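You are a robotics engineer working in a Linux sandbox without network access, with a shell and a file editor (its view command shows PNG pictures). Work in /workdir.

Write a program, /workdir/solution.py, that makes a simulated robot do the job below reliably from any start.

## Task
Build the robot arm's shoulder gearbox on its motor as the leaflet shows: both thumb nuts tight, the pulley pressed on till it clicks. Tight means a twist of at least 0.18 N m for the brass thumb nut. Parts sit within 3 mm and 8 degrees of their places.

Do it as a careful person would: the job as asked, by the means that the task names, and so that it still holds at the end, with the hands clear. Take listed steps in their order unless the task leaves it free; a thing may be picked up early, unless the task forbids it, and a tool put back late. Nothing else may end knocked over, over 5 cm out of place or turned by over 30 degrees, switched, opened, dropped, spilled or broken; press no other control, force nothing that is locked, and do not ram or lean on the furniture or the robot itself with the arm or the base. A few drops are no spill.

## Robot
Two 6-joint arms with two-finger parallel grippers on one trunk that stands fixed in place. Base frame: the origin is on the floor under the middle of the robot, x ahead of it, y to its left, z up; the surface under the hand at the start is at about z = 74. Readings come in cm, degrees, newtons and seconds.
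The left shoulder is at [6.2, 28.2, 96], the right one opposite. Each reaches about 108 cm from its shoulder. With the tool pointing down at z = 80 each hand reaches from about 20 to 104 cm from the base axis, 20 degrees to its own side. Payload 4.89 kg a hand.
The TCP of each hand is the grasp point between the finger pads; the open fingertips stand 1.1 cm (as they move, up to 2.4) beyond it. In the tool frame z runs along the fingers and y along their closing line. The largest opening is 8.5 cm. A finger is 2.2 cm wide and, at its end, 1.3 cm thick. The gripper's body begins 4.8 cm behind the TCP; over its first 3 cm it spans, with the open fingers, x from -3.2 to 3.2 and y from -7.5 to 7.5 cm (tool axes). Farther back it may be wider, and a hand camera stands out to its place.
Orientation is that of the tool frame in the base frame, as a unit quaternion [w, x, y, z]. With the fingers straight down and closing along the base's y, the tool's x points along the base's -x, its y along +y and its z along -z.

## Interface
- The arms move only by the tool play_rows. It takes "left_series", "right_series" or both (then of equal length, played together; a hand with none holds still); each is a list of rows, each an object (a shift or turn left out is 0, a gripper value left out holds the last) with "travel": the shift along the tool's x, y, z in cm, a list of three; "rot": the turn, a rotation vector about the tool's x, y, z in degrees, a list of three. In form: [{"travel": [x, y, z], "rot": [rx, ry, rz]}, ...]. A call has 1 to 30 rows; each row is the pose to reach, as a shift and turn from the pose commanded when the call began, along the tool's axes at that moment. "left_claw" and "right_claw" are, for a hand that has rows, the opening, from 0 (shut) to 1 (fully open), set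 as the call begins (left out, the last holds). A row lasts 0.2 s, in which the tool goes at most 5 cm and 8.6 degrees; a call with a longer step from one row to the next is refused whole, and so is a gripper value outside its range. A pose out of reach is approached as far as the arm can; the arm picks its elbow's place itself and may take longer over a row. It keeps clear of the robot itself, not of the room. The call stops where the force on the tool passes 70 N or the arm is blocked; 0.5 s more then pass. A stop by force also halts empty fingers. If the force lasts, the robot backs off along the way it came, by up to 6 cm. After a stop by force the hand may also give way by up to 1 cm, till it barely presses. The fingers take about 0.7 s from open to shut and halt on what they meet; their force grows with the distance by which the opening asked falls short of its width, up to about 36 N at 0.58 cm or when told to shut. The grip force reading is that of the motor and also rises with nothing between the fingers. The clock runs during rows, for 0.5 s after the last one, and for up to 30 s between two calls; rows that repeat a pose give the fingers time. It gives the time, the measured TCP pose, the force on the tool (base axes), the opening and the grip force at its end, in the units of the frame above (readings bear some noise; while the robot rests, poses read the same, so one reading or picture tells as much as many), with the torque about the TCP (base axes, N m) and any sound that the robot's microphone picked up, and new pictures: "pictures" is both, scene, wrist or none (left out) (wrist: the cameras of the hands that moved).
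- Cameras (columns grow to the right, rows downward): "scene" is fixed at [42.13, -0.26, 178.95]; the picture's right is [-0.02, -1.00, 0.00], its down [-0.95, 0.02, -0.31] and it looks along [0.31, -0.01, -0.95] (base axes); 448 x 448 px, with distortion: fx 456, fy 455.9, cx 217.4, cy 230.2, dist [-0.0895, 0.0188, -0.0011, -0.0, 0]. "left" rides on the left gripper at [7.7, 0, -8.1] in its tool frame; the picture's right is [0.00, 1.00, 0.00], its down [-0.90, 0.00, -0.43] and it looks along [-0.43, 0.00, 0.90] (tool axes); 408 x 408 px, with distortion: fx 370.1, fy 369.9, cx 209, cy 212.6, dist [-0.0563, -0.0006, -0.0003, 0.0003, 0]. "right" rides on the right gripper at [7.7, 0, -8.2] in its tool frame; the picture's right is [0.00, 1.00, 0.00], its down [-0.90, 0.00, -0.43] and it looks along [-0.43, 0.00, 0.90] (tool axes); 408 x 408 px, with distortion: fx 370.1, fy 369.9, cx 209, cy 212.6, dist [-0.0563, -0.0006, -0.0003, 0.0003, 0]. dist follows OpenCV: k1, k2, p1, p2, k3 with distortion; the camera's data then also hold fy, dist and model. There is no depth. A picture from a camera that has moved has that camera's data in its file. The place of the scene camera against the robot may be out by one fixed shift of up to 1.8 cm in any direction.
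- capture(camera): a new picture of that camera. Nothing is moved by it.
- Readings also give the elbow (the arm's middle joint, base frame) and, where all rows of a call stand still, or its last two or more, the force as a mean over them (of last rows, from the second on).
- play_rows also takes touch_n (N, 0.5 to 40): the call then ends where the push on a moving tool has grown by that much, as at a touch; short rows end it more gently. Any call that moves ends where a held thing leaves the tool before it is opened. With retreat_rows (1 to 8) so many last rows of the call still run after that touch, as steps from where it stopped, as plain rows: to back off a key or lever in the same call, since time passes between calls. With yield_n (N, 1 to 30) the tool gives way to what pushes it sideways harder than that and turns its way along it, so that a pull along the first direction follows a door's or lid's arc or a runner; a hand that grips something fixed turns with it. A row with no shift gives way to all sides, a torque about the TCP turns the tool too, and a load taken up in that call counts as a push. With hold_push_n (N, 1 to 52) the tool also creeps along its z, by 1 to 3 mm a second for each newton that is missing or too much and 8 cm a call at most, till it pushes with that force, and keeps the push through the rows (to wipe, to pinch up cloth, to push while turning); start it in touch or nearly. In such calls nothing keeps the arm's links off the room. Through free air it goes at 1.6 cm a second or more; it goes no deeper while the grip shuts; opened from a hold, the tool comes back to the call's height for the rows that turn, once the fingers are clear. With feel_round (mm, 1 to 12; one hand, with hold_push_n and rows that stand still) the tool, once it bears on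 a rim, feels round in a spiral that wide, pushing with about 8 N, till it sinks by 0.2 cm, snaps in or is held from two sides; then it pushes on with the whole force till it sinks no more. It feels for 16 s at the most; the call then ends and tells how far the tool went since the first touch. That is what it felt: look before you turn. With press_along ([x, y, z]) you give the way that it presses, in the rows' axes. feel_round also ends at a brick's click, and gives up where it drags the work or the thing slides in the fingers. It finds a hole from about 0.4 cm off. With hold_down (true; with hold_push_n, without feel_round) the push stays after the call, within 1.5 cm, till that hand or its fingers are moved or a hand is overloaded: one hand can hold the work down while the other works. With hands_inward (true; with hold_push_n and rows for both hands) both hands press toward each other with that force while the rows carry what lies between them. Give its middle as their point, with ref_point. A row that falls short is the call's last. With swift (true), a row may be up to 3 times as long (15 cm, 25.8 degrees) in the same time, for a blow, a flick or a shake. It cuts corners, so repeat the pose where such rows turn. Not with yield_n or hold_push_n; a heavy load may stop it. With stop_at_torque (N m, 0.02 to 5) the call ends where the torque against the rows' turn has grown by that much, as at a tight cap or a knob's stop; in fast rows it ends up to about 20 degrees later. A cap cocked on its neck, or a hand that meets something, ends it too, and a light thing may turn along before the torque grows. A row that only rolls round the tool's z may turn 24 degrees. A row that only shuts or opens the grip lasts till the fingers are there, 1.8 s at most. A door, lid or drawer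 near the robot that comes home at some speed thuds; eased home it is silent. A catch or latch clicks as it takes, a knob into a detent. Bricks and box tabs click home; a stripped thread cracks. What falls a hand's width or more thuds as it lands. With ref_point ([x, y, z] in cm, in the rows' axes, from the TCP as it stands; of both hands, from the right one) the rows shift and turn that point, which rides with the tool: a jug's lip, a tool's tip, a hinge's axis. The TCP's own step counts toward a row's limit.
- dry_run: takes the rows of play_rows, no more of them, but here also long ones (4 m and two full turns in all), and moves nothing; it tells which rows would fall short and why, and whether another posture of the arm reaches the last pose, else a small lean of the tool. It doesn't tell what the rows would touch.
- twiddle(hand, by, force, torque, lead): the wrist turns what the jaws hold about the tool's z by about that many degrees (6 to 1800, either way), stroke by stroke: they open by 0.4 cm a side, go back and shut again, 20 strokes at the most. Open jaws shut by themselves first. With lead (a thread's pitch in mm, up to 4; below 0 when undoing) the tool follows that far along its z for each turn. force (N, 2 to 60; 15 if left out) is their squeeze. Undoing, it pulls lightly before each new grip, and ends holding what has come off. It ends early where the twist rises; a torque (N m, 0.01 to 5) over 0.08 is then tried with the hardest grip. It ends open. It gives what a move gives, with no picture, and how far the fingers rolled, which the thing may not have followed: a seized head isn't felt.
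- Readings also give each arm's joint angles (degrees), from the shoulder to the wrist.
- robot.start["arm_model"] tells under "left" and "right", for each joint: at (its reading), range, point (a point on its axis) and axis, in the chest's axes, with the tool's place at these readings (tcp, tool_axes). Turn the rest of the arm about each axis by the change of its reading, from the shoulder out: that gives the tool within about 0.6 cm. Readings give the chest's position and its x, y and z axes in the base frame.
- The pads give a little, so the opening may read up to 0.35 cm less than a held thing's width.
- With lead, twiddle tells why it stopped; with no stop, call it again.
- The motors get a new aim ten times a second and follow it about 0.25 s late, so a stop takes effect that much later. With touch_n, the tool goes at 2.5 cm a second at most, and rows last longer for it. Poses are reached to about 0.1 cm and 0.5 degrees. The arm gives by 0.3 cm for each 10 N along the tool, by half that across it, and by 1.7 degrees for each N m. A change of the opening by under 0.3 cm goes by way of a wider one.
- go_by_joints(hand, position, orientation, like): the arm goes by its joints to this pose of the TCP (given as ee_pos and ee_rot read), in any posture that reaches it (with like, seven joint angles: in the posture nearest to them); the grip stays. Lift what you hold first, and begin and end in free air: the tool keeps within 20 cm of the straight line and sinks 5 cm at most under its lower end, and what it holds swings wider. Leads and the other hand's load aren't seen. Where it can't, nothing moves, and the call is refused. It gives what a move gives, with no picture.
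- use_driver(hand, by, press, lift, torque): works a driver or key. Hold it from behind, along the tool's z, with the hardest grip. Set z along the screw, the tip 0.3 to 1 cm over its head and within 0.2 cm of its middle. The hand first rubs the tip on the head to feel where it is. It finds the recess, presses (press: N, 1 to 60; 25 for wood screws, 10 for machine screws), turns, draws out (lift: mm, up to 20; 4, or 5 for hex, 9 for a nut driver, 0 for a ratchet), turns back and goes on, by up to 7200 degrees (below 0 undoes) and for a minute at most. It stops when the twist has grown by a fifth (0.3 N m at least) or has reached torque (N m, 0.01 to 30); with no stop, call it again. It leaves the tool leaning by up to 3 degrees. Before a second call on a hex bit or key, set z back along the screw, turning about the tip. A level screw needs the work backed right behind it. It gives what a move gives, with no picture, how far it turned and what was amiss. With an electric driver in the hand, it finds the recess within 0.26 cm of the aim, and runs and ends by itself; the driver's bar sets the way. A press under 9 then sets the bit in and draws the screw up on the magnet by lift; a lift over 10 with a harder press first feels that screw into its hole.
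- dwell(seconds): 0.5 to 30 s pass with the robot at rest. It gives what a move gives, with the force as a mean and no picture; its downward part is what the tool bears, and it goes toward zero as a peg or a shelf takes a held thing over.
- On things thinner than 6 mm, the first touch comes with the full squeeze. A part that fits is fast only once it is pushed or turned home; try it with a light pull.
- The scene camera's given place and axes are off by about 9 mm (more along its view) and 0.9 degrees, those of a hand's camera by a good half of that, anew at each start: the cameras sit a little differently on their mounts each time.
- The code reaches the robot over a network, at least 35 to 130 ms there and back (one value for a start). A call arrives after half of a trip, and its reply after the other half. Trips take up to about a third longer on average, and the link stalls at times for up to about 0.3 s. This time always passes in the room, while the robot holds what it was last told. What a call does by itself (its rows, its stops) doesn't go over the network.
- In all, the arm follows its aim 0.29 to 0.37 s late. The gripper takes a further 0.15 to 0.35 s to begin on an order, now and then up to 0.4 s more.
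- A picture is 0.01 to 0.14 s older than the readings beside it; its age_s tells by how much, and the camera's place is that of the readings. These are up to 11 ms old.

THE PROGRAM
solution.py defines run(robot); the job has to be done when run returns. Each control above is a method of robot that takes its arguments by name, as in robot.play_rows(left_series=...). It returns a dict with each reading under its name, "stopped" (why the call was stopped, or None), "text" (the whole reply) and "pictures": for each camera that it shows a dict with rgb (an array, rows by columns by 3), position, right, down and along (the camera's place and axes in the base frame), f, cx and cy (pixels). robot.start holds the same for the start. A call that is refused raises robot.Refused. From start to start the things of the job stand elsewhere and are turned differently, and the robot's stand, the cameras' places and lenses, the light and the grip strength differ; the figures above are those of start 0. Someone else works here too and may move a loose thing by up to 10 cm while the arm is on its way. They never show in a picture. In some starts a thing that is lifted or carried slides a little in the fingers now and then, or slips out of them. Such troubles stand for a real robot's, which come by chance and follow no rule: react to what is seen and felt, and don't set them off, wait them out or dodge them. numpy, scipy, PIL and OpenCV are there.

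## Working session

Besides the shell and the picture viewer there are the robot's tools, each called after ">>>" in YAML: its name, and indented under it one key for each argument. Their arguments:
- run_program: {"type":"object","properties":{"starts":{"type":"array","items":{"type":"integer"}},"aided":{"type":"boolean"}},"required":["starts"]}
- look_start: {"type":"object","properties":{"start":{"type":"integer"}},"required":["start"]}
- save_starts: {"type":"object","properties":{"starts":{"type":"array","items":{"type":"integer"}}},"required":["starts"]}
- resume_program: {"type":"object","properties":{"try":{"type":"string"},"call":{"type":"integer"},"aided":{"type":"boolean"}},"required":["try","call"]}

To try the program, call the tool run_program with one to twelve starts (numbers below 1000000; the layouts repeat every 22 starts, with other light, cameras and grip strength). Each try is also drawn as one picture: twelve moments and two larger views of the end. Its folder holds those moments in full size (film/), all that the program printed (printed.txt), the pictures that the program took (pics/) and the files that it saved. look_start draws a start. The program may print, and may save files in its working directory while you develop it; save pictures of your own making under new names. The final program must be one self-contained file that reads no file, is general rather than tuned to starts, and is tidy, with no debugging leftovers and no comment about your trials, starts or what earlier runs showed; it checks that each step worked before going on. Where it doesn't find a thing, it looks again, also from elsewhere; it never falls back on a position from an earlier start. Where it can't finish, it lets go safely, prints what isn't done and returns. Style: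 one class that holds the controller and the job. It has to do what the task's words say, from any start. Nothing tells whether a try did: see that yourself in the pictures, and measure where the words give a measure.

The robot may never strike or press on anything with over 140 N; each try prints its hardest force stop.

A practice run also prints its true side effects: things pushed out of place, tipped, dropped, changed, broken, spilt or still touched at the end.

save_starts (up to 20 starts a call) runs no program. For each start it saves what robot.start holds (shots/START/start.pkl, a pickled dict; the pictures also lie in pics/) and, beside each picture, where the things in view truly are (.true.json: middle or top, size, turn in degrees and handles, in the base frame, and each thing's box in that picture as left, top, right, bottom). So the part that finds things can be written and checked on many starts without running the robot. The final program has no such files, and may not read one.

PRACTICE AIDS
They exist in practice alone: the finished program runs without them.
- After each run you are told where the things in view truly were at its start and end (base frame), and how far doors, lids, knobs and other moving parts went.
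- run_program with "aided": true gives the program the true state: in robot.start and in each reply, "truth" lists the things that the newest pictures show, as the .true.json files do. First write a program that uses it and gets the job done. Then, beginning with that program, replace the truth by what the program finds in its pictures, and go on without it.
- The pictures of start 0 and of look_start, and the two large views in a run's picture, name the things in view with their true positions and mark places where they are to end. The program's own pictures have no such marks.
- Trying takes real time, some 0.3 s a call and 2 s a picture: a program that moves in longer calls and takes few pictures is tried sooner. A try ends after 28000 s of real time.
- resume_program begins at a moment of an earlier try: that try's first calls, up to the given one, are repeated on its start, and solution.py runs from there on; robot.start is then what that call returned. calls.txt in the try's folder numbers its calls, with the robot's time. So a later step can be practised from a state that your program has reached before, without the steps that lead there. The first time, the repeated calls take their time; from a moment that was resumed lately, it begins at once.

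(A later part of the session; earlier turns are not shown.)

```bash
cd /workdir/dev; cat b_parts.py
```

```text
def joined(*outlines):
    return tuple(np.concatenate(arrays) for arrays in zip(*outlines))


def lozenge(middle, end, z):
    """The outline of the cover or of the motor's plate: a middle circle tapering to two ends."""
    flank = np.degrees(np.arccos((middle - end) / STUD_RADIUS))
    share = np.linspace(0.0, 1.0, 8)[1:-1, None]
    points, normals = [], []
    for angle in np.arange(0.0, 360.0, 15.0):
        at_end = abs(wrap(angle, 180.0)) < flank
        centre = [np.sign(np.cos(np.radians(angle))) * STUD_RADIUS * at_end, 0.0, z]
        points.append([centre + polar(end if at_end else middle, angle)])
        normals.append([polar(1.0, angle)])
    for angle in (flank, -flank, 180 + flank, 180 - flank):
        tip = polar(end, angle, z) + [np.sign(np.cos(np.radians(angle))) * STUD_RADIUS, 0.0, 0.0]
        points.append(share * tip + (1 - share) * polar(middle, angle, z))
        normals.append(np.tile(polar(1.0, angle), (len(share), 1)))
    return np.concatenate(points), np.concatenate(normals)


def lobes(z):
    """The outline of the six-lobed disc: a cycloid less the radius of the ring pins."""
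    t = np.arange(72) * 5.0
    path = polar(RING_RADIUS, t, z) + polar(CAM_OFFSET, 7 * t)
    normals = unit(polar(RING_RADIUS, t) + polar(7 * CAM_OFFSET, 7 * t))
    return path - 0.68 * normals, normals


def bar(length, width, z):
    """The outline of a rectangle that lies along x."""
    sides = [([x, s * width / 2, z], [0.0, s, 0.0]) for x in np.linspace(-0.42, 0.42, 10) * length for s in (1, -1)]
    ends = [([s * length / 2, y, z], [s, 0.0, 0.0]) for y in np.linspace(-0.3, 0.3, 6) * width for s in (1, -1)]
    return tuple(np.array(column) for column in zip(*(sides + ends)))


def column(x, radius, low, high):
    """Points on an upright cylinder that stands at x."""
    heights = np.linspace(low, high, int((high - low) / 0.7) + 2)
    return circles([[x, 0.0, z] for z in heights], radius, int(8 + 8 * radius))[0]


def slab(length, width, low, high):
    """Points on the bottom and the top of a box that lies along x."""
    x, y = (np.linspace(-size / 2, size / 2, int(size / 0.7) + 2) for size in (length, width))
    return np.stack(np.meshgrid(x, y, [low, high]), -1).reshape(-1, 3)


def upright(colours, radius, width, grip, face, body, **changes):
    """A kind of loose part; its place is the middle of its foot. Its face is matched in the colours, from the score
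    least on. Its body, and its shape as the tint shows it, are made of convex pieces; period is the turn that makes
    it look the same. The fingers close on width, with their tips grip over the foot and up to slack off its middle,
    in the direction across if that is given. It can slide so far down the fingers and still be held."""
    usual = dict(colours=colours, radius=radius, width=width, grip=grip, face=face, body=body, shape=body, tilt=0.0,
                 foot=np.zeros(3), tint=colours[0], least=0.55, period=0, across=None, slack=0.7, slide=0.8)
    return Record(**{**usual, **changes})


def tipped(kind, tilt, pivot, grip, back, then, **changes):
    """The part tilted about its y axis, with the point pivot of its axis over its place. Taken at back along its
    x axis and turned in the air, it is set down as the kind then."""
    spec, axes = PARTS[kind], turn("y", tilt)
    foot = -pivot * axes[:, 2] * [1.0, 1.0, 0.0] - (np.concatenate(spec.body) @ axes[2]).min() * UP
    body = [foot + piece @ axes.T for piece in spec.body]
    pose = dict(tilt=tilt, foot=foot, body=body, shape=body[:1], grip=grip, back=back, then=then, face=None,
                radius=np.linalg.norm(np.concatenate(body)[:, :2], axis=1).max(),
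                period=0 if tilt == 180 else 360, across=None if tilt == 180 else 90.0)
    return Record(**{**vars(spec), **pose, **changes})


PARTS = {
    "cover": upright(["white"], 7.0, 3.4, 0.8, least=0.6, period=180,
                     face=joined(lozenge(4.1, 1.2, 0.6), circles(polar(STUD_RADIUS, [0, 180], 0.6), 0.47, 16, False)),
                     body=[np.r_[lozenge(4.1, 1.2, 0.0)[0], lozenge(4.1, 1.2, 0.6)[0]], column(0, 1.7, 0.6, 1.6)]),
    "pulley": upright(["white"], 2.1, 4.2, 0.5, period=60,
                      face=joined(circles([0, 0, 1.8], 2.1, 72), circles(polar(1.15, SIXTHS, 1.8), 0.2, 6, False)),
                      body=[column(0, 2.1, 0.0, 1.8)], shape=[column(0, 2.1, 1.5, 1.8)]),
    "disc": upright(["orange", "lit orange"], 2.8, 5.1, 0.3, least=0.5, period=60, across=30.0,
                    face=joined(lobes(1.2), circles([0, 0, 1.2], 1.03, 24, False),
                                circles(polar(1.7, SIXTHS, 1.2), 0.52, 12, False)),
                    body=[np.r_[lobes(0.0)[0], lobes(1.2)[0]]]),
    "rotor": upright(["teal"], 2.2, 1.2, 2.6, face=circles([0, 0, 1.4], 2.2, 48), shape=[column(0, 2.2, 0.8, 1.4)],
                     body=[column(0, 2.2, 0.8, 1.4), column(0, 1.9, 0.0, 0.8), column(0, 0.6, 1.4, 5.5)], slide=2.7),
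    "nut": upright(["brass"], 1.4, 2.8, 0.4, face=circles([0, 0, 1.4], 1.35, 48), shape=[column(0, 1.4, 1.2, 1.4)],
                   body=[column(0, 1.4, 0.4, 1.4), column(0, 0.8, 0.0, 0.4)]),
    "bearing": upright(["red"], 1.0, 2.0, 0.5, face=circles([0, 0, 1.3], 0.81, 36),
                       body=[column(0, 1.0, 0.0, 1.3)], shape=[column(0, 0.95, 1.2, 1.3)]),
    "pin": upright(["steel", "white"], 0.6, 1.2, 2.45, least=0.75, face=circles([0, 0, 3.36], 0.54, 32),
                   body=[column(0, 0.6, 0.0, 3.4)], shape=[column(0, 0.6, 3.3, 3.4)], tint="glint"),
}
PARTS.update({
    "lying pin": tipped("pin", 90, 1.7, 0.2, 0.7, "pin", colours=["steel"], least=0.55, period=180, slack=1.3,
                        face=bar(3.4, 0.95, 0.9), shape=[slab(3.3, 0.7, 0.9, 1.0)]),
    "lying bearing": tipped("bearing", 90, 0.65, 0.2, 0.9, "bearing", tint="glint", period=180,
                            shape=[slab(1.3, 1.1, 1.6, 1.7)]),
    "lying nut": tipped("nut", 90, 0.9, 0.2, 0.7, "nut"),
    "lying pulley": tipped("pulley", 90, 0.9, 0.7, 0.7, "pulley", tint="bright"),
    "lying rotor": tipped("rotor", 113, 3.8, 0.2, 0.0, "rotor"),
    "leaning rotor": tipped("rotor", 57, 3.8, 2.0, 0.0, "rotor"),
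    "inverted nut": tipped("nut", 180, 0.0, 0.2, 0.2, "lying nut", face=circles([0, 0, 1.0], 1.35, 48)),
    "inverted pulley": tipped("pulley", 180, 0.0, 0.2, 0.0, "lying pulley", face=circles([0, 0, 1.8], 2.1, 72)),
})
BY_ITS_ENDS = Record(width=3.4, grip=0.75, across=0.0, period=180, slack=0.7)
NEEDED = {"bearing": 2, "disc": 1, "pin": 7, "rotor": 1, "cover": 1, "nut": 2, "pulley": 1}
MOTOR_POSTS = [column(0, 0.3, 0.0, CAM_TIP)] + [
    column(x, *size) for x in (STUD_RADIUS, -STUD_RADIUS) for size in ((0.7, 0.0, STANDOFF_TOP), (0.4, STANDOFF_TOP, STUD_TOP))]
MOTOR_BODY = MOTOR_POSTS + [
    np.concatenate([lozenge(4.5, 1.3, z)[0] for z in (0.0, -0.8, -1.6)]),
    column(0, 4.0, -PLATE_HEIGHT, 0.0), slab(16.0, 11.2, -PLATE_HEIGHT, BASE_HEIGHT - PLATE_HEIGHT)]
UNDER_PLATE = np.concatenate([lozenge(4.5, 1.3, z)[0] for z in np.arange(-5.4, -1.6, 0.8)])
CELL = 0.15
LEANS = (0.0, -10.0, -20.0, -30.0, 20.0, 30.0, 40.0, 50.0, 58.0)


def placed(points, thing):
    """Points of a thing's own frame in the base frame."""
    return thing.place + points @ turn("z", thing.yaw).T


def depth_in(mask):
    """How far each cell of the table's grid lies inside the mask; below 0 outside."""
    return CELL * (ndimage.distance_transform_edt(mask) - ndimage.distance_transform_edt(~mask))


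def family(kind):
    """The name of a part, whichever way up it is."""
    return kind.split()[-1]


def kinds_of(name):
    """The ways in which a part may lie that differ in their outline."""
    return [kind for kind, spec in PARTS.items() if family(kind) == name and spec.tilt != 180]


def margin(kind):
    """How far inside the table's mat a part must be: the white rim round it looks like pins."""
    return 0.8 if family(kind) == "pin" else -1.0


def height_of(kind):
    return np.concatenate(PARTS[kind].body)[:, 2].max()


def covers(piece, point):
    """Whether a convex piece lies over or under the point."""
    hull = cv2.convexHull(piece[:, :2].astype(np.float32))
    return cv2.pointPolygonTest(hull, (float(point[0]), float(point[1])), False) > 0


def ramp(value, zero, one):
    return np.clip((value - zero) / (one - zero), 0.0, 1.0)


def sort_colours(view):
    """The view, with its colours against the table's: masks for matching, shades for edges."""
    rgb = view.rgb + 4.0
    bluish = (rgb[..., 2] > 1.25 * rgb[..., 0]) & (rgb[..., 2] > rgb[..., 1]) & (view.clear > 0)
    table = np.median(rgb[bluish], 0) if bluish.sum() > 2000 else np.array([92.0, 120.0, 145.0])
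    red, green, blue = np.moveaxis(np.log(cv2.GaussianBlur(rgb, (0, 0), 0.8) / table), -1, 0)
    warm, verdant = red - blue, green - (red + blue) / 2
    grey = ramp(warm, 0.15, 0.35) * ramp(warm, 0.85, 0.7) * ramp(abs(verdant + 0.03), 0.13, 0.08)
    orange = ramp(warm, 1.0, 1.2) * ramp(verdant, 0.02, -0.05)
    view.masks = {
        "table": ramp(abs(warm), 0.2, 0.12) * ramp(abs(verdant), 0.12, 0.07),
        "steel": grey * ramp(red, -0.35, -0.1),
        "bright": grey * ramp(red, -0.08, 0.12),
        "glint": grey * ramp(red, -0.25, -0.05) * ramp(red - ndimage.grey_opening(red, 23), 0.18, 0.38),
        "white": grey * ramp(red, 0.15, 0.35),
        "orange": orange,
        "lit orange": orange * ramp(red, 0.15, 0.4),
        "brass": ramp(warm, 0.8, 1.1) * ramp(verdant, 0.1, 0.18),
        "teal": ramp(warm, 0.1, -0.1) * ramp(verdant, 0.12, 0.25),
        "red": ramp(warm, 0.25, 0.45) * ramp(warm, 1.4, 1.1) * ramp(verdant, -0.06, -0.13),
        "wood": ramp(warm, 0.7, 0.85) * ramp(warm, 1.45, 1.25) * ramp(abs(verdant - 0.02), 0.14, 0.09),
    }
    view.unclaimed = view.clear.copy()
    red, green, blue = np.moveaxis(100.0 * rgb / table, -1, 0)
    view.shades = {"steel": red, "white": red, "orange": red - 0.5 * blue, "brass": red - blue,
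                   "teal": 1.5 * green - red - 0.5 * blue, "red": 2 * (red - green)}
    return view


def stencil(kind, yaw, cell):
    """A filter that answers 1 where the part's face lies, turned by the yaw."""
    spec = PARTS[kind]
    points, normals = (array @ turn("z", yaw).T for array in spec.face)
    middle = int((spec.radius + 0.9) / cell)
    kernel = np.zeros((2 * middle + 1,) * 2, np.float32)
    taps = ((0.0, 1.0), (-0.48, -0.5), (0.48, -0.5)) if kind == "bearing" else ((-0.22, 1.0), (0.25, -1.0))
    for offset, weight in taps:
        at = (points + offset * normals)[:, :2] / cell + middle
        low, rest = np.floor(at).astype(int), at % 1.0
        for corner in ((0, 0), (0, 1), (1, 0), (1, 1)):
            np.add.at(kernel, tuple((low + corner).T), weight * (1 - abs(rest - corner)).prod(1) / len(points))
    return kernel


def overlay(views, grid, colours):
    """The colours' masks at the grid's points, as a mean over the views that see them, and the views' weight."""
    total, weight = np.zeros((len(colours),) + grid.shape[:2], np.float32), np.zeros(grid.shape[:2], np.float32)
    for view in views:
        u, v = np.moveaxis(project(view, grid).astype(np.float32), -1, 0)
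        steep = -unit(grid - view.position)[..., 2]
        seen = cv2.remap(view.unclaimed, u, v, cv2.INTER_NEAREST) * ramp(steep, 0.5, 1.0).astype(np.float32) ** 2
        weight += seen
        for layer, colour in zip(total, colours):
            layer += seen * cv2.remap(view.masks[colour].astype(np.float32), u, v, cv2.INTER_LINEAR)
    return total / np.maximum(weight, 1e-3), weight


def match(views, kind, grid, cell):
    """How well a part of the kind, standing at each of the grid's points, explains the views; and its yaw."""
    spec = PARTS[kind]
    masks, _ = overlay(views, grid + spec.face[0][0, 2] * UP, spec.colours)
    best, best_yaw = np.full(grid.shape[:2], -1.0, np.float32), np.zeros(grid.shape[:2])
    for yaw in np.arange(0.0, max(spec.period, 1), 4.0):
        kernel = stencil(kind, yaw, cell)
        score = np.max([cv2.filter2D(mask, -1, kernel, borderType=cv2.BORDER_CONSTANT) for mask in masks], 0)
        best_yaw[score > best] = yaw
        best = np.maximum(best, score)
    return best, best_yaw


def silhouette(view, pieces):
    """The pixels that convex pieces cover."""
    mask = np.zeros(view.clear.shape, np.uint8)
    for piece in filter(len, pieces):
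        cv2.fillConvexPoly(mask, cv2.convexHull(project(view, piece).round().astype(np.int32)), 1)
    return mask


def claim(views, thing, body):
    """Keeps the outline of a known thing out of all later matches in these views."""
    for view in views:
        view.unclaimed *= 1 - silhouette(view, [placed(piece, thing) for piece in body])


def traces(views, kind, grid, heights):
    """Points over the grid at which two views or more show the tint of a part of the kind, the plainest first."""
    spec, cell = PARTS[kind], grid[1, 0, 0] - grid[0, 0, 0]
    spread = 0.4 * np.ptp(spec.shape[0][:, :2], axis=0).min() / cell
    volume = []
    for height in heights:
        layers = [overlay([view], grid + height * UP, [spec.tint]) for view in views]
        layers = np.sort([ndimage.gaussian_filter(masks[0] * (weight > 0.1), spread) for masks, weight in layers], 0)
        volume.append(layers[-2] * (1.0 + layers.mean(0)))
    volume = np.array(volume)
    peaks = np.argwhere((volume == ndimage.maximum_filter(volume, (9, 11, 11))) & (volume > 0.1))
    return [grid[i, j] + heights[k] * UP for k, i, j in sorted(peaks, key=lambda peak: -volume[tuple(peak)])]


def fit_shape(views, kind, point):
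    """Moves and turns a part about the point till its shape best covers what has its tint in the views."""
    spec = PARTS[kind]
    middle = np.concatenate(spec.shape).mean(0)
    window = point + column(0, PARTS[family(kind)].radius + 1.7, -1.0, 1.0)
    patches = []
    for view in views:
        tinted = cv2.morphologyEx(view.masks[spec.tint] * view.unclaimed, cv2.MORPH_CLOSE, np.ones((3, 3), np.uint8))
        patches.append(ndimage.binary_fill_holes(tinted > 0.4) * silhouette(view, [window]))

    def part_at(values):
        return Record(kind=kind, place=values[:3] - turn("z", values[3]) @ middle, yaw=values[3])

    def overlap(values):
        pieces = [placed(piece, part_at(values)) for piece in spec.shape]
        drawn = [silhouette(view, pieces) & (view.unclaimed > 0) for view in views]
        return (sum(np.count_nonzero(a & b) for a, b in zip(drawn, patches))
                / max(1, sum(np.count_nonzero(a | b) for a, b in zip(drawn, patches))))

    fits = []
    for first in np.arange(0.0, max(spec.period, 1), 180.0):
        values = max((np.r_[point, first + yaw] for yaw in np.arange(0.0, min(max(spec.period, 1), 180), 15.0)), key=overlap)
        score = overlap(values)
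        for step in (0.5, 0.25, 0.12, 0.06):
            moves = step * np.diag([1.0, 1.0, 2.0, 24.0])[:4 if spec.period else 3]
            while True:
                best, at = max(((overlap(at), at) for at in values + np.r_[moves, -moves]), key=lambda pair: pair[0])
                if best <= score:
                    break
                score, values = best, at
        fits.append(Record(**vars(part_at(values)), score=score))
    return max(fits, key=lambda part: part.score)


def measure(view, kind, place, yaw):
    """Fits a part's face to the edges in the view. Gives place, yaw and the share of the outline that fits."""
    spec = PARTS[kind]
    points, normals = spec.face

    def outline(values):
        return placed(points + values[3] * normals, Record(place=np.r_[values[:2], place[2]], yaw=values[2]))

    def misfit(values):
        errors = ((project(view, outline(values)) - pixels) * across).sum(1) * weight
        return np.r_[errors, values[:2] - place[:2], (values[2] - yaw) * (0.01 if spec.period else 100.0), values[3] * 10.0]

    values = np.r_[place[:2], yaw, 0.0]
    for reach in (4.0, 2.5, 1.5):
        pixels, across, contrast = find_edges(view, view.shades[spec.colours[0]], outline(values),
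                                              normals @ turn("z", values[2]).T, reach, ridge=kind == "bearing")
        weight = np.clip(contrast / max(np.percentile(contrast, 75), 1e-6), 0.0, 1.0)
        values = least_squares(misfit, values, loss="soft_l1", f_scale=0.4).x
    share = np.mean((weight > 0.15) & (abs(misfit(values)[:-4]) < 0.8 * weight))
    return np.r_[values[:2], place[2]], values[2], share


def sight(view, kind, place, reach):
    """The best match for a part within the reach of a place, with its score, measured."""
    grid = level_grid(place, PARTS[kind].radius + reach + 1.5, 0.1)
    score, yaws = match([view], kind, grid, 0.1)
    score[np.linalg.norm(grid - place, axis=2) > reach] = -1.0
    cell = np.unravel_index(score.argmax(), score.shape)
    place, yaw, share = measure(view, kind, grid[cell], yaws[cell])
    return Record(kind=kind, place=place, yaw=yaw, score=score[cell], share=share)


def is_inverted(view, part):
    """Whether a nut shows the edge of its hub, or a pulley the side without small holes."""
    name = family(part.kind)
    radii = {"nut": 0.65, "pulley": 0.95}[name] + np.linspace(0.0, 0.4, 9)[:, None]
    shade = sample(view.rgb[..., 0], project(view, part.place + polar(radii, np.arange(72) * 5.0, height_of(name))))
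    return bool(np.percentile(shade, 3) < 0.85 * np.median(shade)) == (name == "nut")


def clearance(points, position, axes, boxes):
    """The least distance from the hand's boxes to the points that stand higher than its lowest corner."""
    tips = np.array([[x, 0.0, boxes[0, 1, 2]] for x in (-1.1, 1.1)])
    local = (points[points[:, 2] > (position + tips @ axes.T)[:, 2].min() - 0.05] - position) @ axes
    local[:, 1] = abs(local[:, 1])
    outside = np.maximum(boxes[:, None, 0] - local, local - boxes[:, None, 1])
    return np.min(np.linalg.norm(np.maximum(outside, 0.0), axis=2) + np.minimum(outside.max(2), 0.0), initial=9.0)


def grip_pose(hold, place, yaw, lean=0.0):
    """The tool's pose when it holds a part that stands at the place. A leant tool holds by its lowest corner."""
    axes, along = attitude(yaw, lean), np.clip(-lean / 42.0, -1.0, 1.0)
    height = hold.grip + (1.1 - abs(along)) * abs(np.sin(np.radians(lean)))
    return place + height * UP - axes @ [along, 0.0, fingertip(hold.width)], axes


def find_drive_pins(view, foot):
    """The turn of a held rotor that is seen from the side, and how far it beats any other turn."""
    side = unit(np.cross(UP, foot - view.position))
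    slope = np.linalg.norm([ndimage.gaussian_filter(np.log(layer + 20.0), 0.9, order=(0, 1))
                            for layer in np.moveaxis(view.rgb, -1, 0)], axis=0)
    yaws = np.arange(0.0, 60.0, 0.25)
    flanks = np.array([edge * side + z * UP for edge in (-0.19, 0.19) for z in (0.15, 0.3, 0.45, 0.6)])
    points = foot + polar(1.7, yaws[:, None] + np.arange(6) * 60.0)[:, :, None] + flanks
    score = np.max([np.sqrt(sample(slope, project(view, points + shift * side + lift * UP))).mean((1, 2))
                    for shift in np.arange(-0.3, 0.31, 0.02) for lift in np.arange(-0.3, 0.31, 0.1)], 0)
    yaw = yaws[score.argmax()]
    return yaw, score.max() / score[abs(wrap(yaws - yaw, 60.0)) > 6.0].max()
```

```bash
cd /workdir/dev; cat c_class.py
```

```text
class Unfinished(Exception):
    """A step could not be done."""


class Mishap(Exception):
    """Something got in the way of a step, which may be tried again."""


class GearboxJob:
    """The controller of both arms and the job."""

    def __init__(self, robot):
        self.robot = robot
        self.now = robot.start
        chest = np.array(self.now["chest position"])
        self.shoulder = {h: chest + self.now["arm_model"][h]["point"][0] for h in HANDS}
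        self.aim = {h: self.pose(h) for h in HANDS}
        self.doubt = {h: 1.0 for h in HANDS}
        self.mount = {h: np.zeros(6) for h in HANDS}
        self.table_z = TABLE_Z
        self.working = "left"
        self.motor = self.table = self.block = self.fixtures = self.held = None
        self.parts, self.fitted, self.setbacks = [], [], []
        self.clicked = self.slid = False
        self.cruise = TABLE_Z + 19.5

    # ------------------------------------------------------------------ arms

    def order(self, control, /, **arguments):
        """Runs one of the robot's controls and takes up its readings."""
        try:
            self.now = control(**arguments)
        except self.robot.Refused as refusal:
            raise Mishap(f"a call was refused: {refusal}") from refusal
        self.clicked |= any(sound in self.now["text"] for sound in ("snap", "click"))

    def pose(self, hand):
        w, x, y, z = self.now[hand + "_ee_rot"]
        return np.array(self.now[hand + "_ee_pos"]), Rotation.from_quat([x, y, z, w]).as_matrix()

    def opening(self, hand):
        return self.now[hand + "_grip_width"]

    def bearing_of(self, hand, point):
        """The heading of the arm's plane when its wrist is over the point."""
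        dx, dy = (point - self.shoulder[hand])[:2]
        side = np.arcsin(WRIST_SIDE / max(np.hypot(dx, dy), 20.0))
        return np.degrees(np.arctan2(dy, dx) + (side if hand == "left" else -side))

    def wrist(self, hand, position, axes):
        """At a tool pose: the middle of the wrist's first joint, its axis, and the link that leaves it."""
        centre = position - TOOL_LENGTH * axes[:, 2]
        normal = polar(1.0, self.bearing_of(hand, centre) + 90)
        link = unit(np.cross(axes[:, 2], normal))
        return centre - WRIST_STEP * link, normal, link

    def arm_state(self, hand, position, axes):
        """The shoulder-to-wrist distance and the wrist's roll at a tool pose."""
        joint, normal, link = self.wrist(hand, position, axes)
        span = joint - self.shoulder[hand]
        stretch = np.linalg.norm(span - (span @ normal) * normal)
        return stretch, np.degrees(np.arctan2(link @ axes[:, 1], -link @ axes[:, 0]))

    def reaches(self, hand, position, axes):
        stretch, roll = self.arm_state(hand, position, axes)
        return stretch <= ARM_LENGTH and abs(roll) <= ROLL_RANGE

    def ease(self, hand, position, axes, pivot):
        """The pose, leant about the pivot just far enough for the arm to reach it."""
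        hinge = polar(1.0, self.bearing_of(hand, position) - 90)
        for angle in np.arange(0.0, 50.0, 0.25):
            lean = spin(hinge * angle)
            eased = pivot + lean @ (position - pivot), lean @ axes
            if self.arm_state(hand, *eased)[0] <= ARM_LENGTH:
                break
        return eased

    def force(self, hand):
        return np.array(self.now[hand + "_force"])

    def unloaded(self, hand):
        """The pose that the tool would take if nothing pushed on it."""
        position, axes = self.pose(hand)
        give = axes @ (self.force(hand) @ axes * COMPLIANCE)
        return position - give, spin(-1.7 * np.array(self.now[hand + "_ft_torque"])) @ axes

    def play(self, hand, poses, opening=None, **options):
        """Goes through the poses, a row each. Tells whether it got to the last without a touch."""
        for first in range(0, len(poses), 30):
            origin, frame = self.aim[hand]
            part = poses[first:first + 30]
            options[hand + "_series"] = [
                {"travel": (frame.T @ (p - origin)).tolist(), "rot": spin_of(frame.T @ r).tolist()} for p, r in part]
            if opening is not None:
                options[hand + "_claw"] = float(np.clip(opening / FULL_OPENING, 0.0, 1.0))
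            self.order(self.robot.play_rows, **options)
            position, axes = self.unloaded(hand)
            goal, length = part[-1][0], np.linalg.norm(part[-1][0] - origin)
            if self.now["stopped"] and length > 0.05:
                goal = origin + (goal - origin) * ((position - origin) @ (goal - origin)) / length ** 2
            # The commanded pose drifts with the length of a call, and the tool jitters about it.
            self.doubt[hand] += (0.04 * length) ** 2 + (np.linalg.norm(position - goal) > 0.3)
            trust = self.doubt[hand] / (self.doubt[hand] + JITTER ** 2)
            self.doubt[hand] *= 1.0 - trust
            self.aim[hand] = goal + trust * (position - goal), axes
            if self.held and self.opening(self.held.hand) < self.held.width - 0.5:
                raise Mishap(f"the {self.held.kind} slipped out of the fingers")
            if self.now["stopped"] and "touch_n" not in options:
                raise Mishap(self.now["stopped"])
            if self.now["stopped"]:
                return False
        return True

    def call(self, control, hand, /, **arguments):
        """Runs a control that finds its own way, and takes up the pose in which it ends."""
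        self.order(control, **arguments)
        self.aim[hand], self.doubt[hand] = self.unloaded(hand), 1.0

    def angles(self, hand, position, axes):
        """Yaw, lean and side lean of a pose, the yaw counted the way that the wrist can roll."""
        angles = Rotation.from_matrix(axes @ TOOL_DOWN).as_euler("ZYX", degrees=True)
        heading = self.bearing_of(hand, position)
        angles[0] = heading + wrap(angles[0] - heading)
        return angles

    def line(self, hand, start, goal, step):
        """Poses along the straight way to the goal, leant about the held part's foot where they are out of reach."""
        (origin, frame), (position, axes) = start, goal
        pivot = self.held.offset if self.held and self.held.hand == hand else np.zeros(3)
        first, last = self.angles(hand, origin, frame), self.angles(hand, position, axes)
        count = max(1, np.ceil(np.linalg.norm(position - origin) / step), np.ceil(np.linalg.norm(last - first) / 7.5))
        while True:
            poses = [(origin, frame)]
            for share in np.arange(1, count + 1) / count:
                r = Rotation.from_euler("ZYX", first + share * (last - first), degrees=True).as_matrix() @ TOOL_DOWN
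                p = origin + share * (position - origin)
                poses.append(self.ease(hand, p, r, p + r @ pivot))
            if all(np.linalg.norm(q - p) < 4.8 and np.linalg.norm(spin_of(r.T @ s)) < 8.3
                   for (p, r), (q, s) in zip(poses, poses[1:])):
                return poses[1:]
            count = np.ceil(count * 1.3)

    def move(self, hand, position, axes=None, step=4.0, **options):
        axes = self.aim[hand][1] if axes is None else axes
        return self.play(hand, self.line(hand, self.aim[hand], (position, axes), step), **options)

    def creep(self, hand, position, axes=None, touch=5.0, **options):
        """Goes to the pose in short calls, which are exact. Tells whether it got there untouched."""
        start = self.aim[hand][0]
        count = max(1, int(np.ceil(np.linalg.norm(position - start) / 0.55)))
        for left in range(count - 1, -1, -1):
            goal = position + UP * (start - position)[2] * left / count
            if not self.move(hand, goal, axes, step=0.2, touch_n=touch, **options) or self.force(hand)[2] > touch:
                return False
        return True

    def travel(self, hand, position, axes, height, **options):
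        """Goes up to the height, across, and down to the pose."""
        origin, frame = self.aim[hand]
        height = max(height, position[2])
        if origin[2] < height - 0.5:
            self.move(hand, np.r_[origin[:2], height], frame)
        self.move(hand, np.r_[position[:2], height], axes, **options)
        if position[2] < height:
            self.move(hand, position, axes)

    def park(self, hand):
        home = self.shoulder[hand] + [46.0, 14.0 if hand == "left" else -14.0, 4.0]
        if np.linalg.norm(self.aim[hand][0] - home) > 2.0:
            self.travel(hand, home, attitude(0.0), self.cruise)

    def use(self, hand):
        """Clears the way for this hand."""
        self.park("right" if hand == "left" else "left")
        self.working = hand

    # --------------------------------------------------------------- cameras

    def look(self, hand):
        """A picture from the hand's camera, with the tool's pose at that moment."""
        self.order(self.robot.play_rows, **{hand + "_series": [{}]}, pictures="wrist")
        picture = self.now["pictures"][hand]
        told = Rotation.from_matrix(np.array([picture[k] for k in ("right", "down", "along")]).T).as_matrix()
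        view = Record(hand=hand, rgb=picture["rgb"].astype(np.float32), dist=picture["dist"],
                      focal=np.array([picture["f"], picture["fy"]]), centre=np.array([picture["cx"], picture["cy"]]),
                      tcp=self.pose(hand)[0], tool=told @ CAMERA_AXES.T, opening=self.opening(hand))
        self.place_camera(view, self.mount[hand])
        self.mask_fingers(view)
        return view

    @staticmethod
    def place_camera(view, mount):
        view.position = view.tcp + view.tool @ (CAMERA_PLACE + mount[:3])
        view.axes = view.tool @ CAMERA_AXES @ spin(mount[3:])

    @staticmethod
    def mask_fingers(view):
        """Sets view.clear: 1 where the picture shows neither the fingers nor its own border."""
        view.clear = np.zeros(view.rgb.shape[:2], np.float32)
        view.clear[3:-3, 3:-3] = 1.0
        for box in hand_boxes(view.opening)[:2]:
            corners = np.array([[x, y, z] for x in box[:, 0] for y in box[:, 1] for z in box[:, 2]])
            for side in (1, -1):
                pixels = project(view, view.tcp + (corners * [1, side, 1]) @ view.tool.T)
                cv2.fillConvexPoly(view.clear, cv2.convexHull(pixels.round().astype(np.int32)), 0.0)
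        view.clear = cv2.erode(view.clear, np.ones((5, 5), np.uint8))

    def facing(self, hand, target, distance, yaw, lean):
        """The tool pose in which the camera faces the target."""
        axes = attitude(yaw, lean)
        position = target - axes @ (CAMERA_PLACE + self.mount[hand][:3] + distance * CAMERA_AXES[:, 2])
        return self.ease(hand, position, axes, target)

    # ----------------------------------------------------------------- motor

    def on_motor(self, radius=0.0, angle=0.0, z=0.0):
        return self.motor.place + polar(radius, self.motor.yaw + angle, z)

    def spot_motor(self, view, centre, half):
        """The best match for the motor's plate near the centre: score and place."""
        cell = 0.12
        grid = level_grid(centre, half + 7.0, cell)
        pixels = project(view, grid)
        seen = sample(view.clear, pixels) > 0.99
        red, green, blue = (sample(view.rgb[..., k], pixels) + 8.0 for k in range(3))
        level = np.median(view.rgb.mean(2))
        brass = ndimage.uniform_filter(seen * (np.minimum(red, 1.3 * green) > 1.5 * blue) * 1.0, 7)
        dark = seen * (red + green + blue < 3.2 * level) * (abs(np.log(red / blue)) < 0.3) * 1.0
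        distance = np.linalg.norm(level_grid([0, 0, 0], 3.6, cell), axis=2)
        band = ((distance > 1.6) & (distance < 3.6)) * 1.0
        score = np.minimum(brass / 0.5, 1.0) * cv2.filter2D(dark, -1, band / band.sum()) ** 2
        score[np.abs(grid - centre).max(2) > half] = 0.0
        return score.max(), grid[np.unravel_index(score.argmax(), score.shape)]

    def match_plate(self, view, place, yaws, half):
        """Slides and turns the ring of holes over the picture. Gives contrast, place and yaw."""
        shade = np.log(cv2.GaussianBlur(view.rgb.mean(2), (0, 0), 1.2) + 8.0)
        cell = 0.08
        grid = level_grid(place, half + 4.4, cell)
        plane = sample(shade, project(view, grid))
        distance = np.linalg.norm(level_grid([0, 0, 0], 0.96, cell), axis=2)
        inside, rim = (distance < 0.52) * 1.0, ((distance > 0.72) & (distance < 0.95)) * 1.0
        contrast = np.clip(cv2.filter2D(plane, -1, rim / rim.sum() - inside / inside.sum()), -0.25, 0.25)
        middle, count = len(grid) // 2, round(half / cell)
        best = (-np.inf, None, None)
        for yaw in yaws:
            offsets = np.round(polar(RING_RADIUS / cell, yaw + np.arange(7) * 360 / 7)[:, :2]).astype(int) + middle
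            score = np.mean([contrast[i - count:i + count + 1, j - count:j + count + 1] for i, j in offsets], 0)
            score = ndimage.gaussian_filter(score, 1.5)
            if score.max() > best[0]:
                i, j = np.unravel_index(score.argmax(), score.shape)
                best = score.max(), grid[middle - count + i, middle - count + j], yaw
        return best

    def find_motor(self):
        """Looks over the table for the motor, then from close by for the way that it is turned."""
        for x, y in ((80, 8), (80, -16), (80, 30), (92, 0), (70, 0)):
            hand = "left" if y >= 0 else "right"
            self.use(hand)
            centre = np.array([x, y, self.table_z + PLATE_HEIGHT])
            self.travel(hand, *self.facing(hand, centre, 40.0, 0.0, 0.0), self.table_z + 22.0, opening=FULL_OPENING)
            score, place = self.spot_motor(self.look(hand), centre, 20.0)
            if score < 0.4:
                continue
            hand = self.nearest(place)
            self.use(hand)
            self.travel(hand, *self.facing(hand, place, 24.0, 0.0, 0.0), self.table_z + 20.0, opening=FULL_OPENING)
            view = self.look(hand)
            contrast, place, yaw = self.match_plate(view, place, np.arange(0.0, 360 / 7, 2.0), 2.5)
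            if contrast < 0.1:
                continue
            yaws = yaw + np.arange(7) * 360 / 7
            red = cv2.GaussianBlur(view.rgb[..., 0], (0, 0), 2.0)
            shine = [np.min([sample(red, project(view, place + polar(r, a, np.linspace(2.4, 4.0, 6)))).mean()
                             for r in (STUD_RADIUS, -STUD_RADIUS)]) for a in yaws]
            self.motor = Record(place=place, yaw=wrap(yaws[np.argmax(shine)]))
            return hand
        raise Unfinished("the motor was not found")

    def calibrate(self, first):
        """Looks at the motor's holes from many sides, then solves for both camera mounts and the motor."""
        views = []
        for hand in sorted(HANDS, key=lambda h: h != first):
            self.use(hand)
            heading = self.bearing_of(hand, self.motor.place)
            for distance, yaw, lean in ((26, 0, 0), (20, 0, -25), (20, 70, 0), (20, 140, 0), (22, 60, 18),
                                        (17, 0, 10), (20, -70, 0), (20, -140, 0), (22, -60, -18)):
                position, axes = self.facing(hand, self.motor.place, distance, heading + yaw, lean)
                self.travel(hand, position, axes, self.motor.place[2] + 9.0, opening=FULL_OPENING)
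                view = self.look(hand)
                contrast, place, yaw = self.match_plate(view, self.motor.place, self.motor.yaw + np.arange(-3, 4), 2.2)
                if contrast > 0.1:
                    view.holes = project(view, place + polar(RING_RADIUS, yaw + np.arange(7) * 360 / 7))
                    views.append(view)
                    self.adjust(views, 0)
            if sum(view.hand == hand for view in views) < 5:
                raise Unfinished(f"the {hand} camera could not be calibrated")
        for reach in (3.0, 2.0, 1.5):
            self.adjust(views, reach)
        self.table_z = self.motor.place[2] - PLATE_HEIGHT

    def adjust(self, views, reach):
        """One least-squares fit of mounts and motor: to the holes' middles, or with a reach to their rims."""
        def holes(values):
            return values[12:15] + polar(RING_RADIUS, values[15] + np.arange(7) * 360 / 7)

        def misfit(values):
            rims = circles(holes(values), values[16], 24)[0]
            errors = [values[:12] * 0.3, [(values[14] - TABLE_Z - PLATE_HEIGHT) * 20.0, values[16] - HOLE_RADIUS]]
            for view, (pixels, across, contrast) in zip(views, edges):
                self.place_camera(view, values[:6] if view.hand == "left" else values[6:12])
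                if reach:
                    errors.append(((project(view, rims) - pixels) * across).sum(1) * (contrast > 1.0))
                else:
                    errors.append((project(view, holes(values)) - view.holes).ravel() * 0.5)
            return np.concatenate(errors)

        values = np.r_[self.mount["left"], self.mount["right"], self.motor.place, self.motor.yaw, HOLE_RADIUS]
        model = circles(holes(values), HOLE_RADIUS, 24, outward=False)
        edges = [find_edges(view, view.rgb.mean(2), *model, reach) for view in views]
        values = least_squares(misfit, values, loss="soft_l1", f_scale=0.5, x_scale="jac", ftol=1e-5).x
        self.mount = {"left": values[:6], "right": values[6:12]}
        self.motor = Record(place=values[12:15], yaw=values[15])
```

```bash
cd /workdir/dev; cat d_stock.py
```

```text
    # ----------------------------------------------------------- loose parts

    def missing(self):
        """The kinds of which too few are known."""
        kinds = [family(part.kind) for part in self.parts + self.fitted]
        return {kind for kind, count in NEEDED.items() if kinds.count(kind) < count}

    def take_stock(self):
        """Lists the loose parts. While some are missing, it looks closely at what may be one, and from elsewhere."""
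        for shift in (0.0, 5.0, -5.0):
            earlier, views = self.parts, self.survey(shift)
            found = [part for part in self.map_table(views) if self.inside(part.place) > margin(part.kind)]
            found.sort(key=lambda part: PARTS[part.kind].least - part.score)
            self.parts = [part for part in found if self.is_sure(part)]
            self.verify([part for part in found + earlier if not self.setbacks_at(part.place)])
            if self.missing():
                self.verify(sorted(self.search_all(views) + found + earlier, key=lambda part: self.setbacks_at(part.place)))
            if not self.missing():
                return

    def verify(self, candidates):
        """Locates those of the candidates that would make up for missing parts, each place once."""
        first = len(self.setbacks)
        for part in candidates:
            if family(part.kind) in self.missing() and self.is_new(part) and not self.setbacks_at(part.place, first):
                self.locate(part)

    def survey(self, shift):
        """Pictures of the whole table."""
        views = []
        for hand in sorted(HANDS, key=lambda h: h != self.working):
            self.use(hand)
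            side = 1.0 if hand == "left" else -1.0
            for ahead, aside, lean in ((-8.0, 11.0, -10.0), (-8.0, 35.0, -10.0), (13.0, 35.0, 8.0), (13.0, 11.0, 8.0)):
                target = np.r_[self.motor.place[:2] * [1.0, 0.6] + [ahead + shift, side * aside + shift], self.table_z]
                pose = self.facing(hand, target, 36.0, 4.0 * shift, lean - shift)
                self.travel(hand, *pose, self.cruise, opening=FULL_OPENING)
                views.append(sort_colours(self.look(hand)))
        return views

    def map_table(self, views):
        """Finds the table's extent and the fixed things on it. Gives what look like loose parts."""
        grid = level_grid(np.r_[self.motor.place[:2] * [1.0, 0.6], self.table_z], 60.0, CELL)[220:-160]
        layers = [overlay([view], grid, ["table"]) for view in views]
        seen = np.max([weight for _, weight in layers], 0) > 0.1
        bare = np.max([masks[0] * (weight > 0.1) for masks, weight in layers], 0) > 0.5
        top = convex(largest(ndimage.binary_opening(bare, iterations=2)))
        self.table = Record(grid=grid, inside=depth_in(top), tall=self.table.tall if self.table else top)

        wood = overlay(views, grid + BLOCK_HEIGHT * UP, ["wood"])[0][0] > 0.5
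        wood = largest(ndimage.binary_opening(wood & (self.table.inside > 3.0), iterations=3))
        self.block = Record(place=self.motor.place, yaw=0.0, body=[])
        if wood.sum() * CELL ** 2 > 30.0:
            centre, size, yaw = cv2.minAreaRect(grid[wood][:, :2].astype(np.float32))
            tabs = [slab(2.2, 2.3, 0.0, 0.55) + [end * (max(size) / 2 + 1.1), 0.0, 0.0] for end in (1, -1)]
            self.block = Record(place=np.r_[centre, self.table_z], yaw=yaw + 90.0 * (size[0] < size[1]),
                                body=tabs + [slab(max(size), min(size), 0.0, BLOCK_HEIGHT)])
        found = self.find_parts(views, grid)
        self.parts = [part for part in found if family(part.kind) != "pin" or self.is_sure(part)]

        # Whatever else has always hidden much of the table may be tall: the taller, the farther in from its rim.
        known = np.zeros(bare.shape, np.uint8)
        for piece in self.pieces():
            cells = (piece - grid[0, 0])[:, 1::-1] / CELL
            cv2.fillConvexPoly(known, cv2.convexHull(cells.round().astype(np.int32)), 1)
        taken = top & ~bare
        height = np.minimum(1.5 + 2.2 * depth_in(taken | ~top), 30.0)
        unknown = ndimage.binary_opening(taken & ~ndimage.binary_dilation(known, iterations=8), iterations=3)
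        labels, count = ndimage.label(unknown)
        areas = ndimage.sum(seen, labels, np.arange(1, count + 1)) * CELL ** 2
        tall = np.isin(labels, np.flatnonzero(areas > 12.0) + 1) & ndimage.binary_dilation(self.table.tall, iterations=20)
        marks = tall & ~ndimage.binary_erosion(tall)
        marks[::5, ::5] = tall[::5, ::5]
        self.fixtures = np.concatenate([grid[marks] + share * height[marks, None] * UP for share in (0.3, 0.65, 1.0)])
        self.table.inside, self.table.tall = depth_in(top & ~tall), tall
        return found

    def inside(self, points):
        """How far points lie inside the open part of the table."""
        cells = np.atleast_2d(points - self.table.grid[0, 0])[..., 1::-1] / CELL
        return sample(self.table.inside, cells)

    def pieces(self, but=None):
        """The convex pieces of all known things."""
        things = [(self.motor, MOTOR_BODY), (self.block, self.block.body)]
        things += [(part, PARTS[part.kind].body) for part in self.parts + self.fitted if part is not but]
        return [placed(piece, thing) for thing, body in things for piece in body]

    def support(self, place):
        """The height of the surface on which a part at about this place lies."""
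        tops = [piece[:, 2].max() for piece in self.pieces() if covers(piece, place)]
        return min(tops or [self.table_z], key=lambda top: abs(top - place[2]))

    def find_parts(self, views, grid):
        """What look like loose parts on the grid in these views, the larger kinds first."""
        table = overlay(views, grid, ["table"])[0][0]
        claim(views, self.motor, MOTOR_BODY)
        claim(views, self.block, self.block.body[:2])
        for part in self.fitted:
            claim(views, part, PARTS[part.kind].body)
        found, inside = [], self.inside(grid)
        for kind, spec in PARTS.items():
            if not spec.face or spec.tilt == 180:
                continue
            score, yaw = match(views, kind, grid, CELL)
            size = 2 * int((spec.radius + 1.5) / CELL) + 1
            score *= ramp(cv2.blur(table, (size, size)), 0.1, 0.3) * (inside > margin(kind))
            while score.max() > spec.least:
                cell = np.unravel_index(score.argmax(), score.shape)
                found.append(Record(kind=kind, place=grid[cell].copy(), yaw=yaw[cell], score=score[cell]))
                if kind != "pin" or self.is_sure(found[-1]):
                    claim(views, found[-1], spec.body)
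                score[np.linalg.norm(grid - grid[cell], axis=2) < 1.8 * spec.radius] = 0.0
        return found

    def claim_known(self, views, kind, point=None):
        """Claims anew the known things that may be taken for a part of the kind; with a point, also what may hide it."""
        pieces, grey = self.pieces(), PARTS[kind].tint in ("white", "bright", "glint")
        things = [(self.motor, MOTOR_POSTS), (self.block, self.block.body[:2])]
        things += [(part, PARTS[part.kind].body) for part in self.parts + self.fitted
                   if family(part.kind) == family(kind) or (grey and part.kind != "disc")]
        alike = [placed(piece, thing) for thing, body in things for piece in body]
        for view in views:
            nearer = [] if point is None else [piece[(piece - point) @ unit(point - view.position) < -1.5] for piece in pieces]
            view.unclaimed = view.clear * (1 - cv2.dilate(silhouette(view, alike + nearer), np.ones((3, 3), np.uint8)))

    def search(self, views, names, grid, heights):
        """What look like parts of these names, however they lie and at any of the heights over the grid."""
        found = []
        for kind in (kind for name in names for kind in kinds_of(name)):
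            self.claim_known(views, kind)
            for point in [point for point in traces(views, kind, grid, heights) if self.inside(point) > 0.8][:3]:
                self.claim_known(views, kind, point)
                found.append(fit_shape(views, kind, point))
        return found

    def search_all(self, views):
        """Searches the views of the table, and new ones of the motor, for the missing parts; the likeliest first."""
        found = self.search(views, self.missing(), self.table.grid[::2, ::2], np.arange(0.5, 5.0, 0.6))
        found += self.search(self.look_round(self.on_motor(z=-4.0), 33.0), self.missing(),
                             level_grid(self.on_motor(z=-PLATE_HEIGHT), 12.0, 0.25), np.arange(0.5, 14.0, 0.5))
        return sorted((part for part in found if part.score > 0.2), key=lambda part: -part.score)[:6]

    def setbacks_at(self, place, first=0):
        """How often a look or a grip has failed near the place."""
        return sum(np.linalg.norm(place - other) < 1.5 for other in self.setbacks[first:])

    def is_sure(self, part):
        """Whether a match is good enough to count without a closer look."""
        return (part.kind != "lying pin" and part.score > PARTS[part.kind].least + 0.15
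                and self.inside(part.place) > 2.0 and not self.setbacks_at(part.place))

    def is_new(self, part):
        return not any(np.linalg.norm(part.place - known.place) < 1.0
                       or covers(placed(np.concatenate(PARTS[known.kind].body), known), part.place) for known in self.parts)

    def forget(self, part):
        self.parts = [other for other in self.parts if other is not part]

    def nearest(self, place):
        return min(HANDS, key=lambda hand: np.linalg.norm(place - self.shoulder[hand]))

    def look_round(self, place, distance):
        """Pictures of a place from up to four sides."""
        hand, views = self.nearest(place), []
        self.use(hand)
        for yaw in self.bearing_of(hand, place) + np.array([-135.0, -45.0, 45.0, 135.0]):
            pose = self.facing(hand, place, distance, yaw, 0.0)
            if self.room(hand, *pose, hand_boxes(FULL_OPENING), self.obstacles()) > 0.5:
                self.travel(hand, *pose, self.cruise, opening=FULL_OPENING)
                views.append(sort_colours(self.look(hand)))
        return views

    def locate(self, part, grip=None):
        """Looks at a part from close by and lists it as it is seen, or forgets it. Gives what it lists."""
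        self.forget(part)
        seen = self.close_up(part, grip) or self.examine(part)
        if not seen:
            self.setbacks.append(part.place)
        return seen

    def close_up(self, part, grip):
        """Lists a part, and new neighbours, if one picture shows it plainly on the table. Its place is then exact."""
        if not PARTS[part.kind].face or not part.place[2] == self.support(part.place) == self.table_z:
            return None
        hand = grip.hand if grip else self.nearest(part.place)
        self.use(hand)
        heading = self.bearing_of(hand, part.place)
        yaw = grip.yaw if grip and grip.axes[2, 2] < -0.99 else heading
        for back in np.arange(0.0, 20.0):
            position = part.place + 15.5 * UP - polar(back, heading)
            axes = attitude(heading if back else yaw, -back)
            if self.reaches(hand, position, axes):
                break
        self.travel(hand, position, axes, self.cruise, opening=FULL_OPENING)
        view = sort_colours(self.look(hand))
        claim([view], self.block, self.block.body[:2])
        seen = sight(view, part.kind, part.place, 1.5)
        if family(part.kind) in ("nut", "pulley"):
            seen = sight(view, "inverted " * is_inverted(view, seen) + family(part.kind), seen.place, 0.6)
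        if seen.score < 0.75 or (seen.share < 0.55 and part.kind != "lying pin") or not self.is_new(seen):
            return None
        seen.exact = True
        self.parts.append(seen)
        for other in self.find_parts([view], level_grid(seen.place, 13.0, CELL)):
            if self.is_sure(other) and self.is_new(other):
                self.parts.append(other)
        return seen

    def examine(self, part):
        """Lists a part if pictures from all round show it about its place, in whatever way and at whatever height."""
        name, middle = family(part.kind), placed(np.concatenate(PARTS[part.kind].shape), part).mean(0)
        grid, heights = level_grid(middle, PARTS[name].radius + 3.0, 0.25), np.arange(-3.0, 3.1, 0.5)
        views = self.look_round(middle, 27.0)
        found = self.search(views, [name], grid, heights[middle[2] + heights > self.table_z]) if len(views) > 1 else []
        seen = max(found, key=lambda part: part.score, default=None)
        if not seen or seen.score < 0.45:
            return None
        level = self.support(seen.place)
        seen.place[2] = level if -1.2 < seen.place[2] - level < 0.45 else max(seen.place[2], self.table_z)
        seen.exact = False
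        self.parts.append(seen)
        return seen
```

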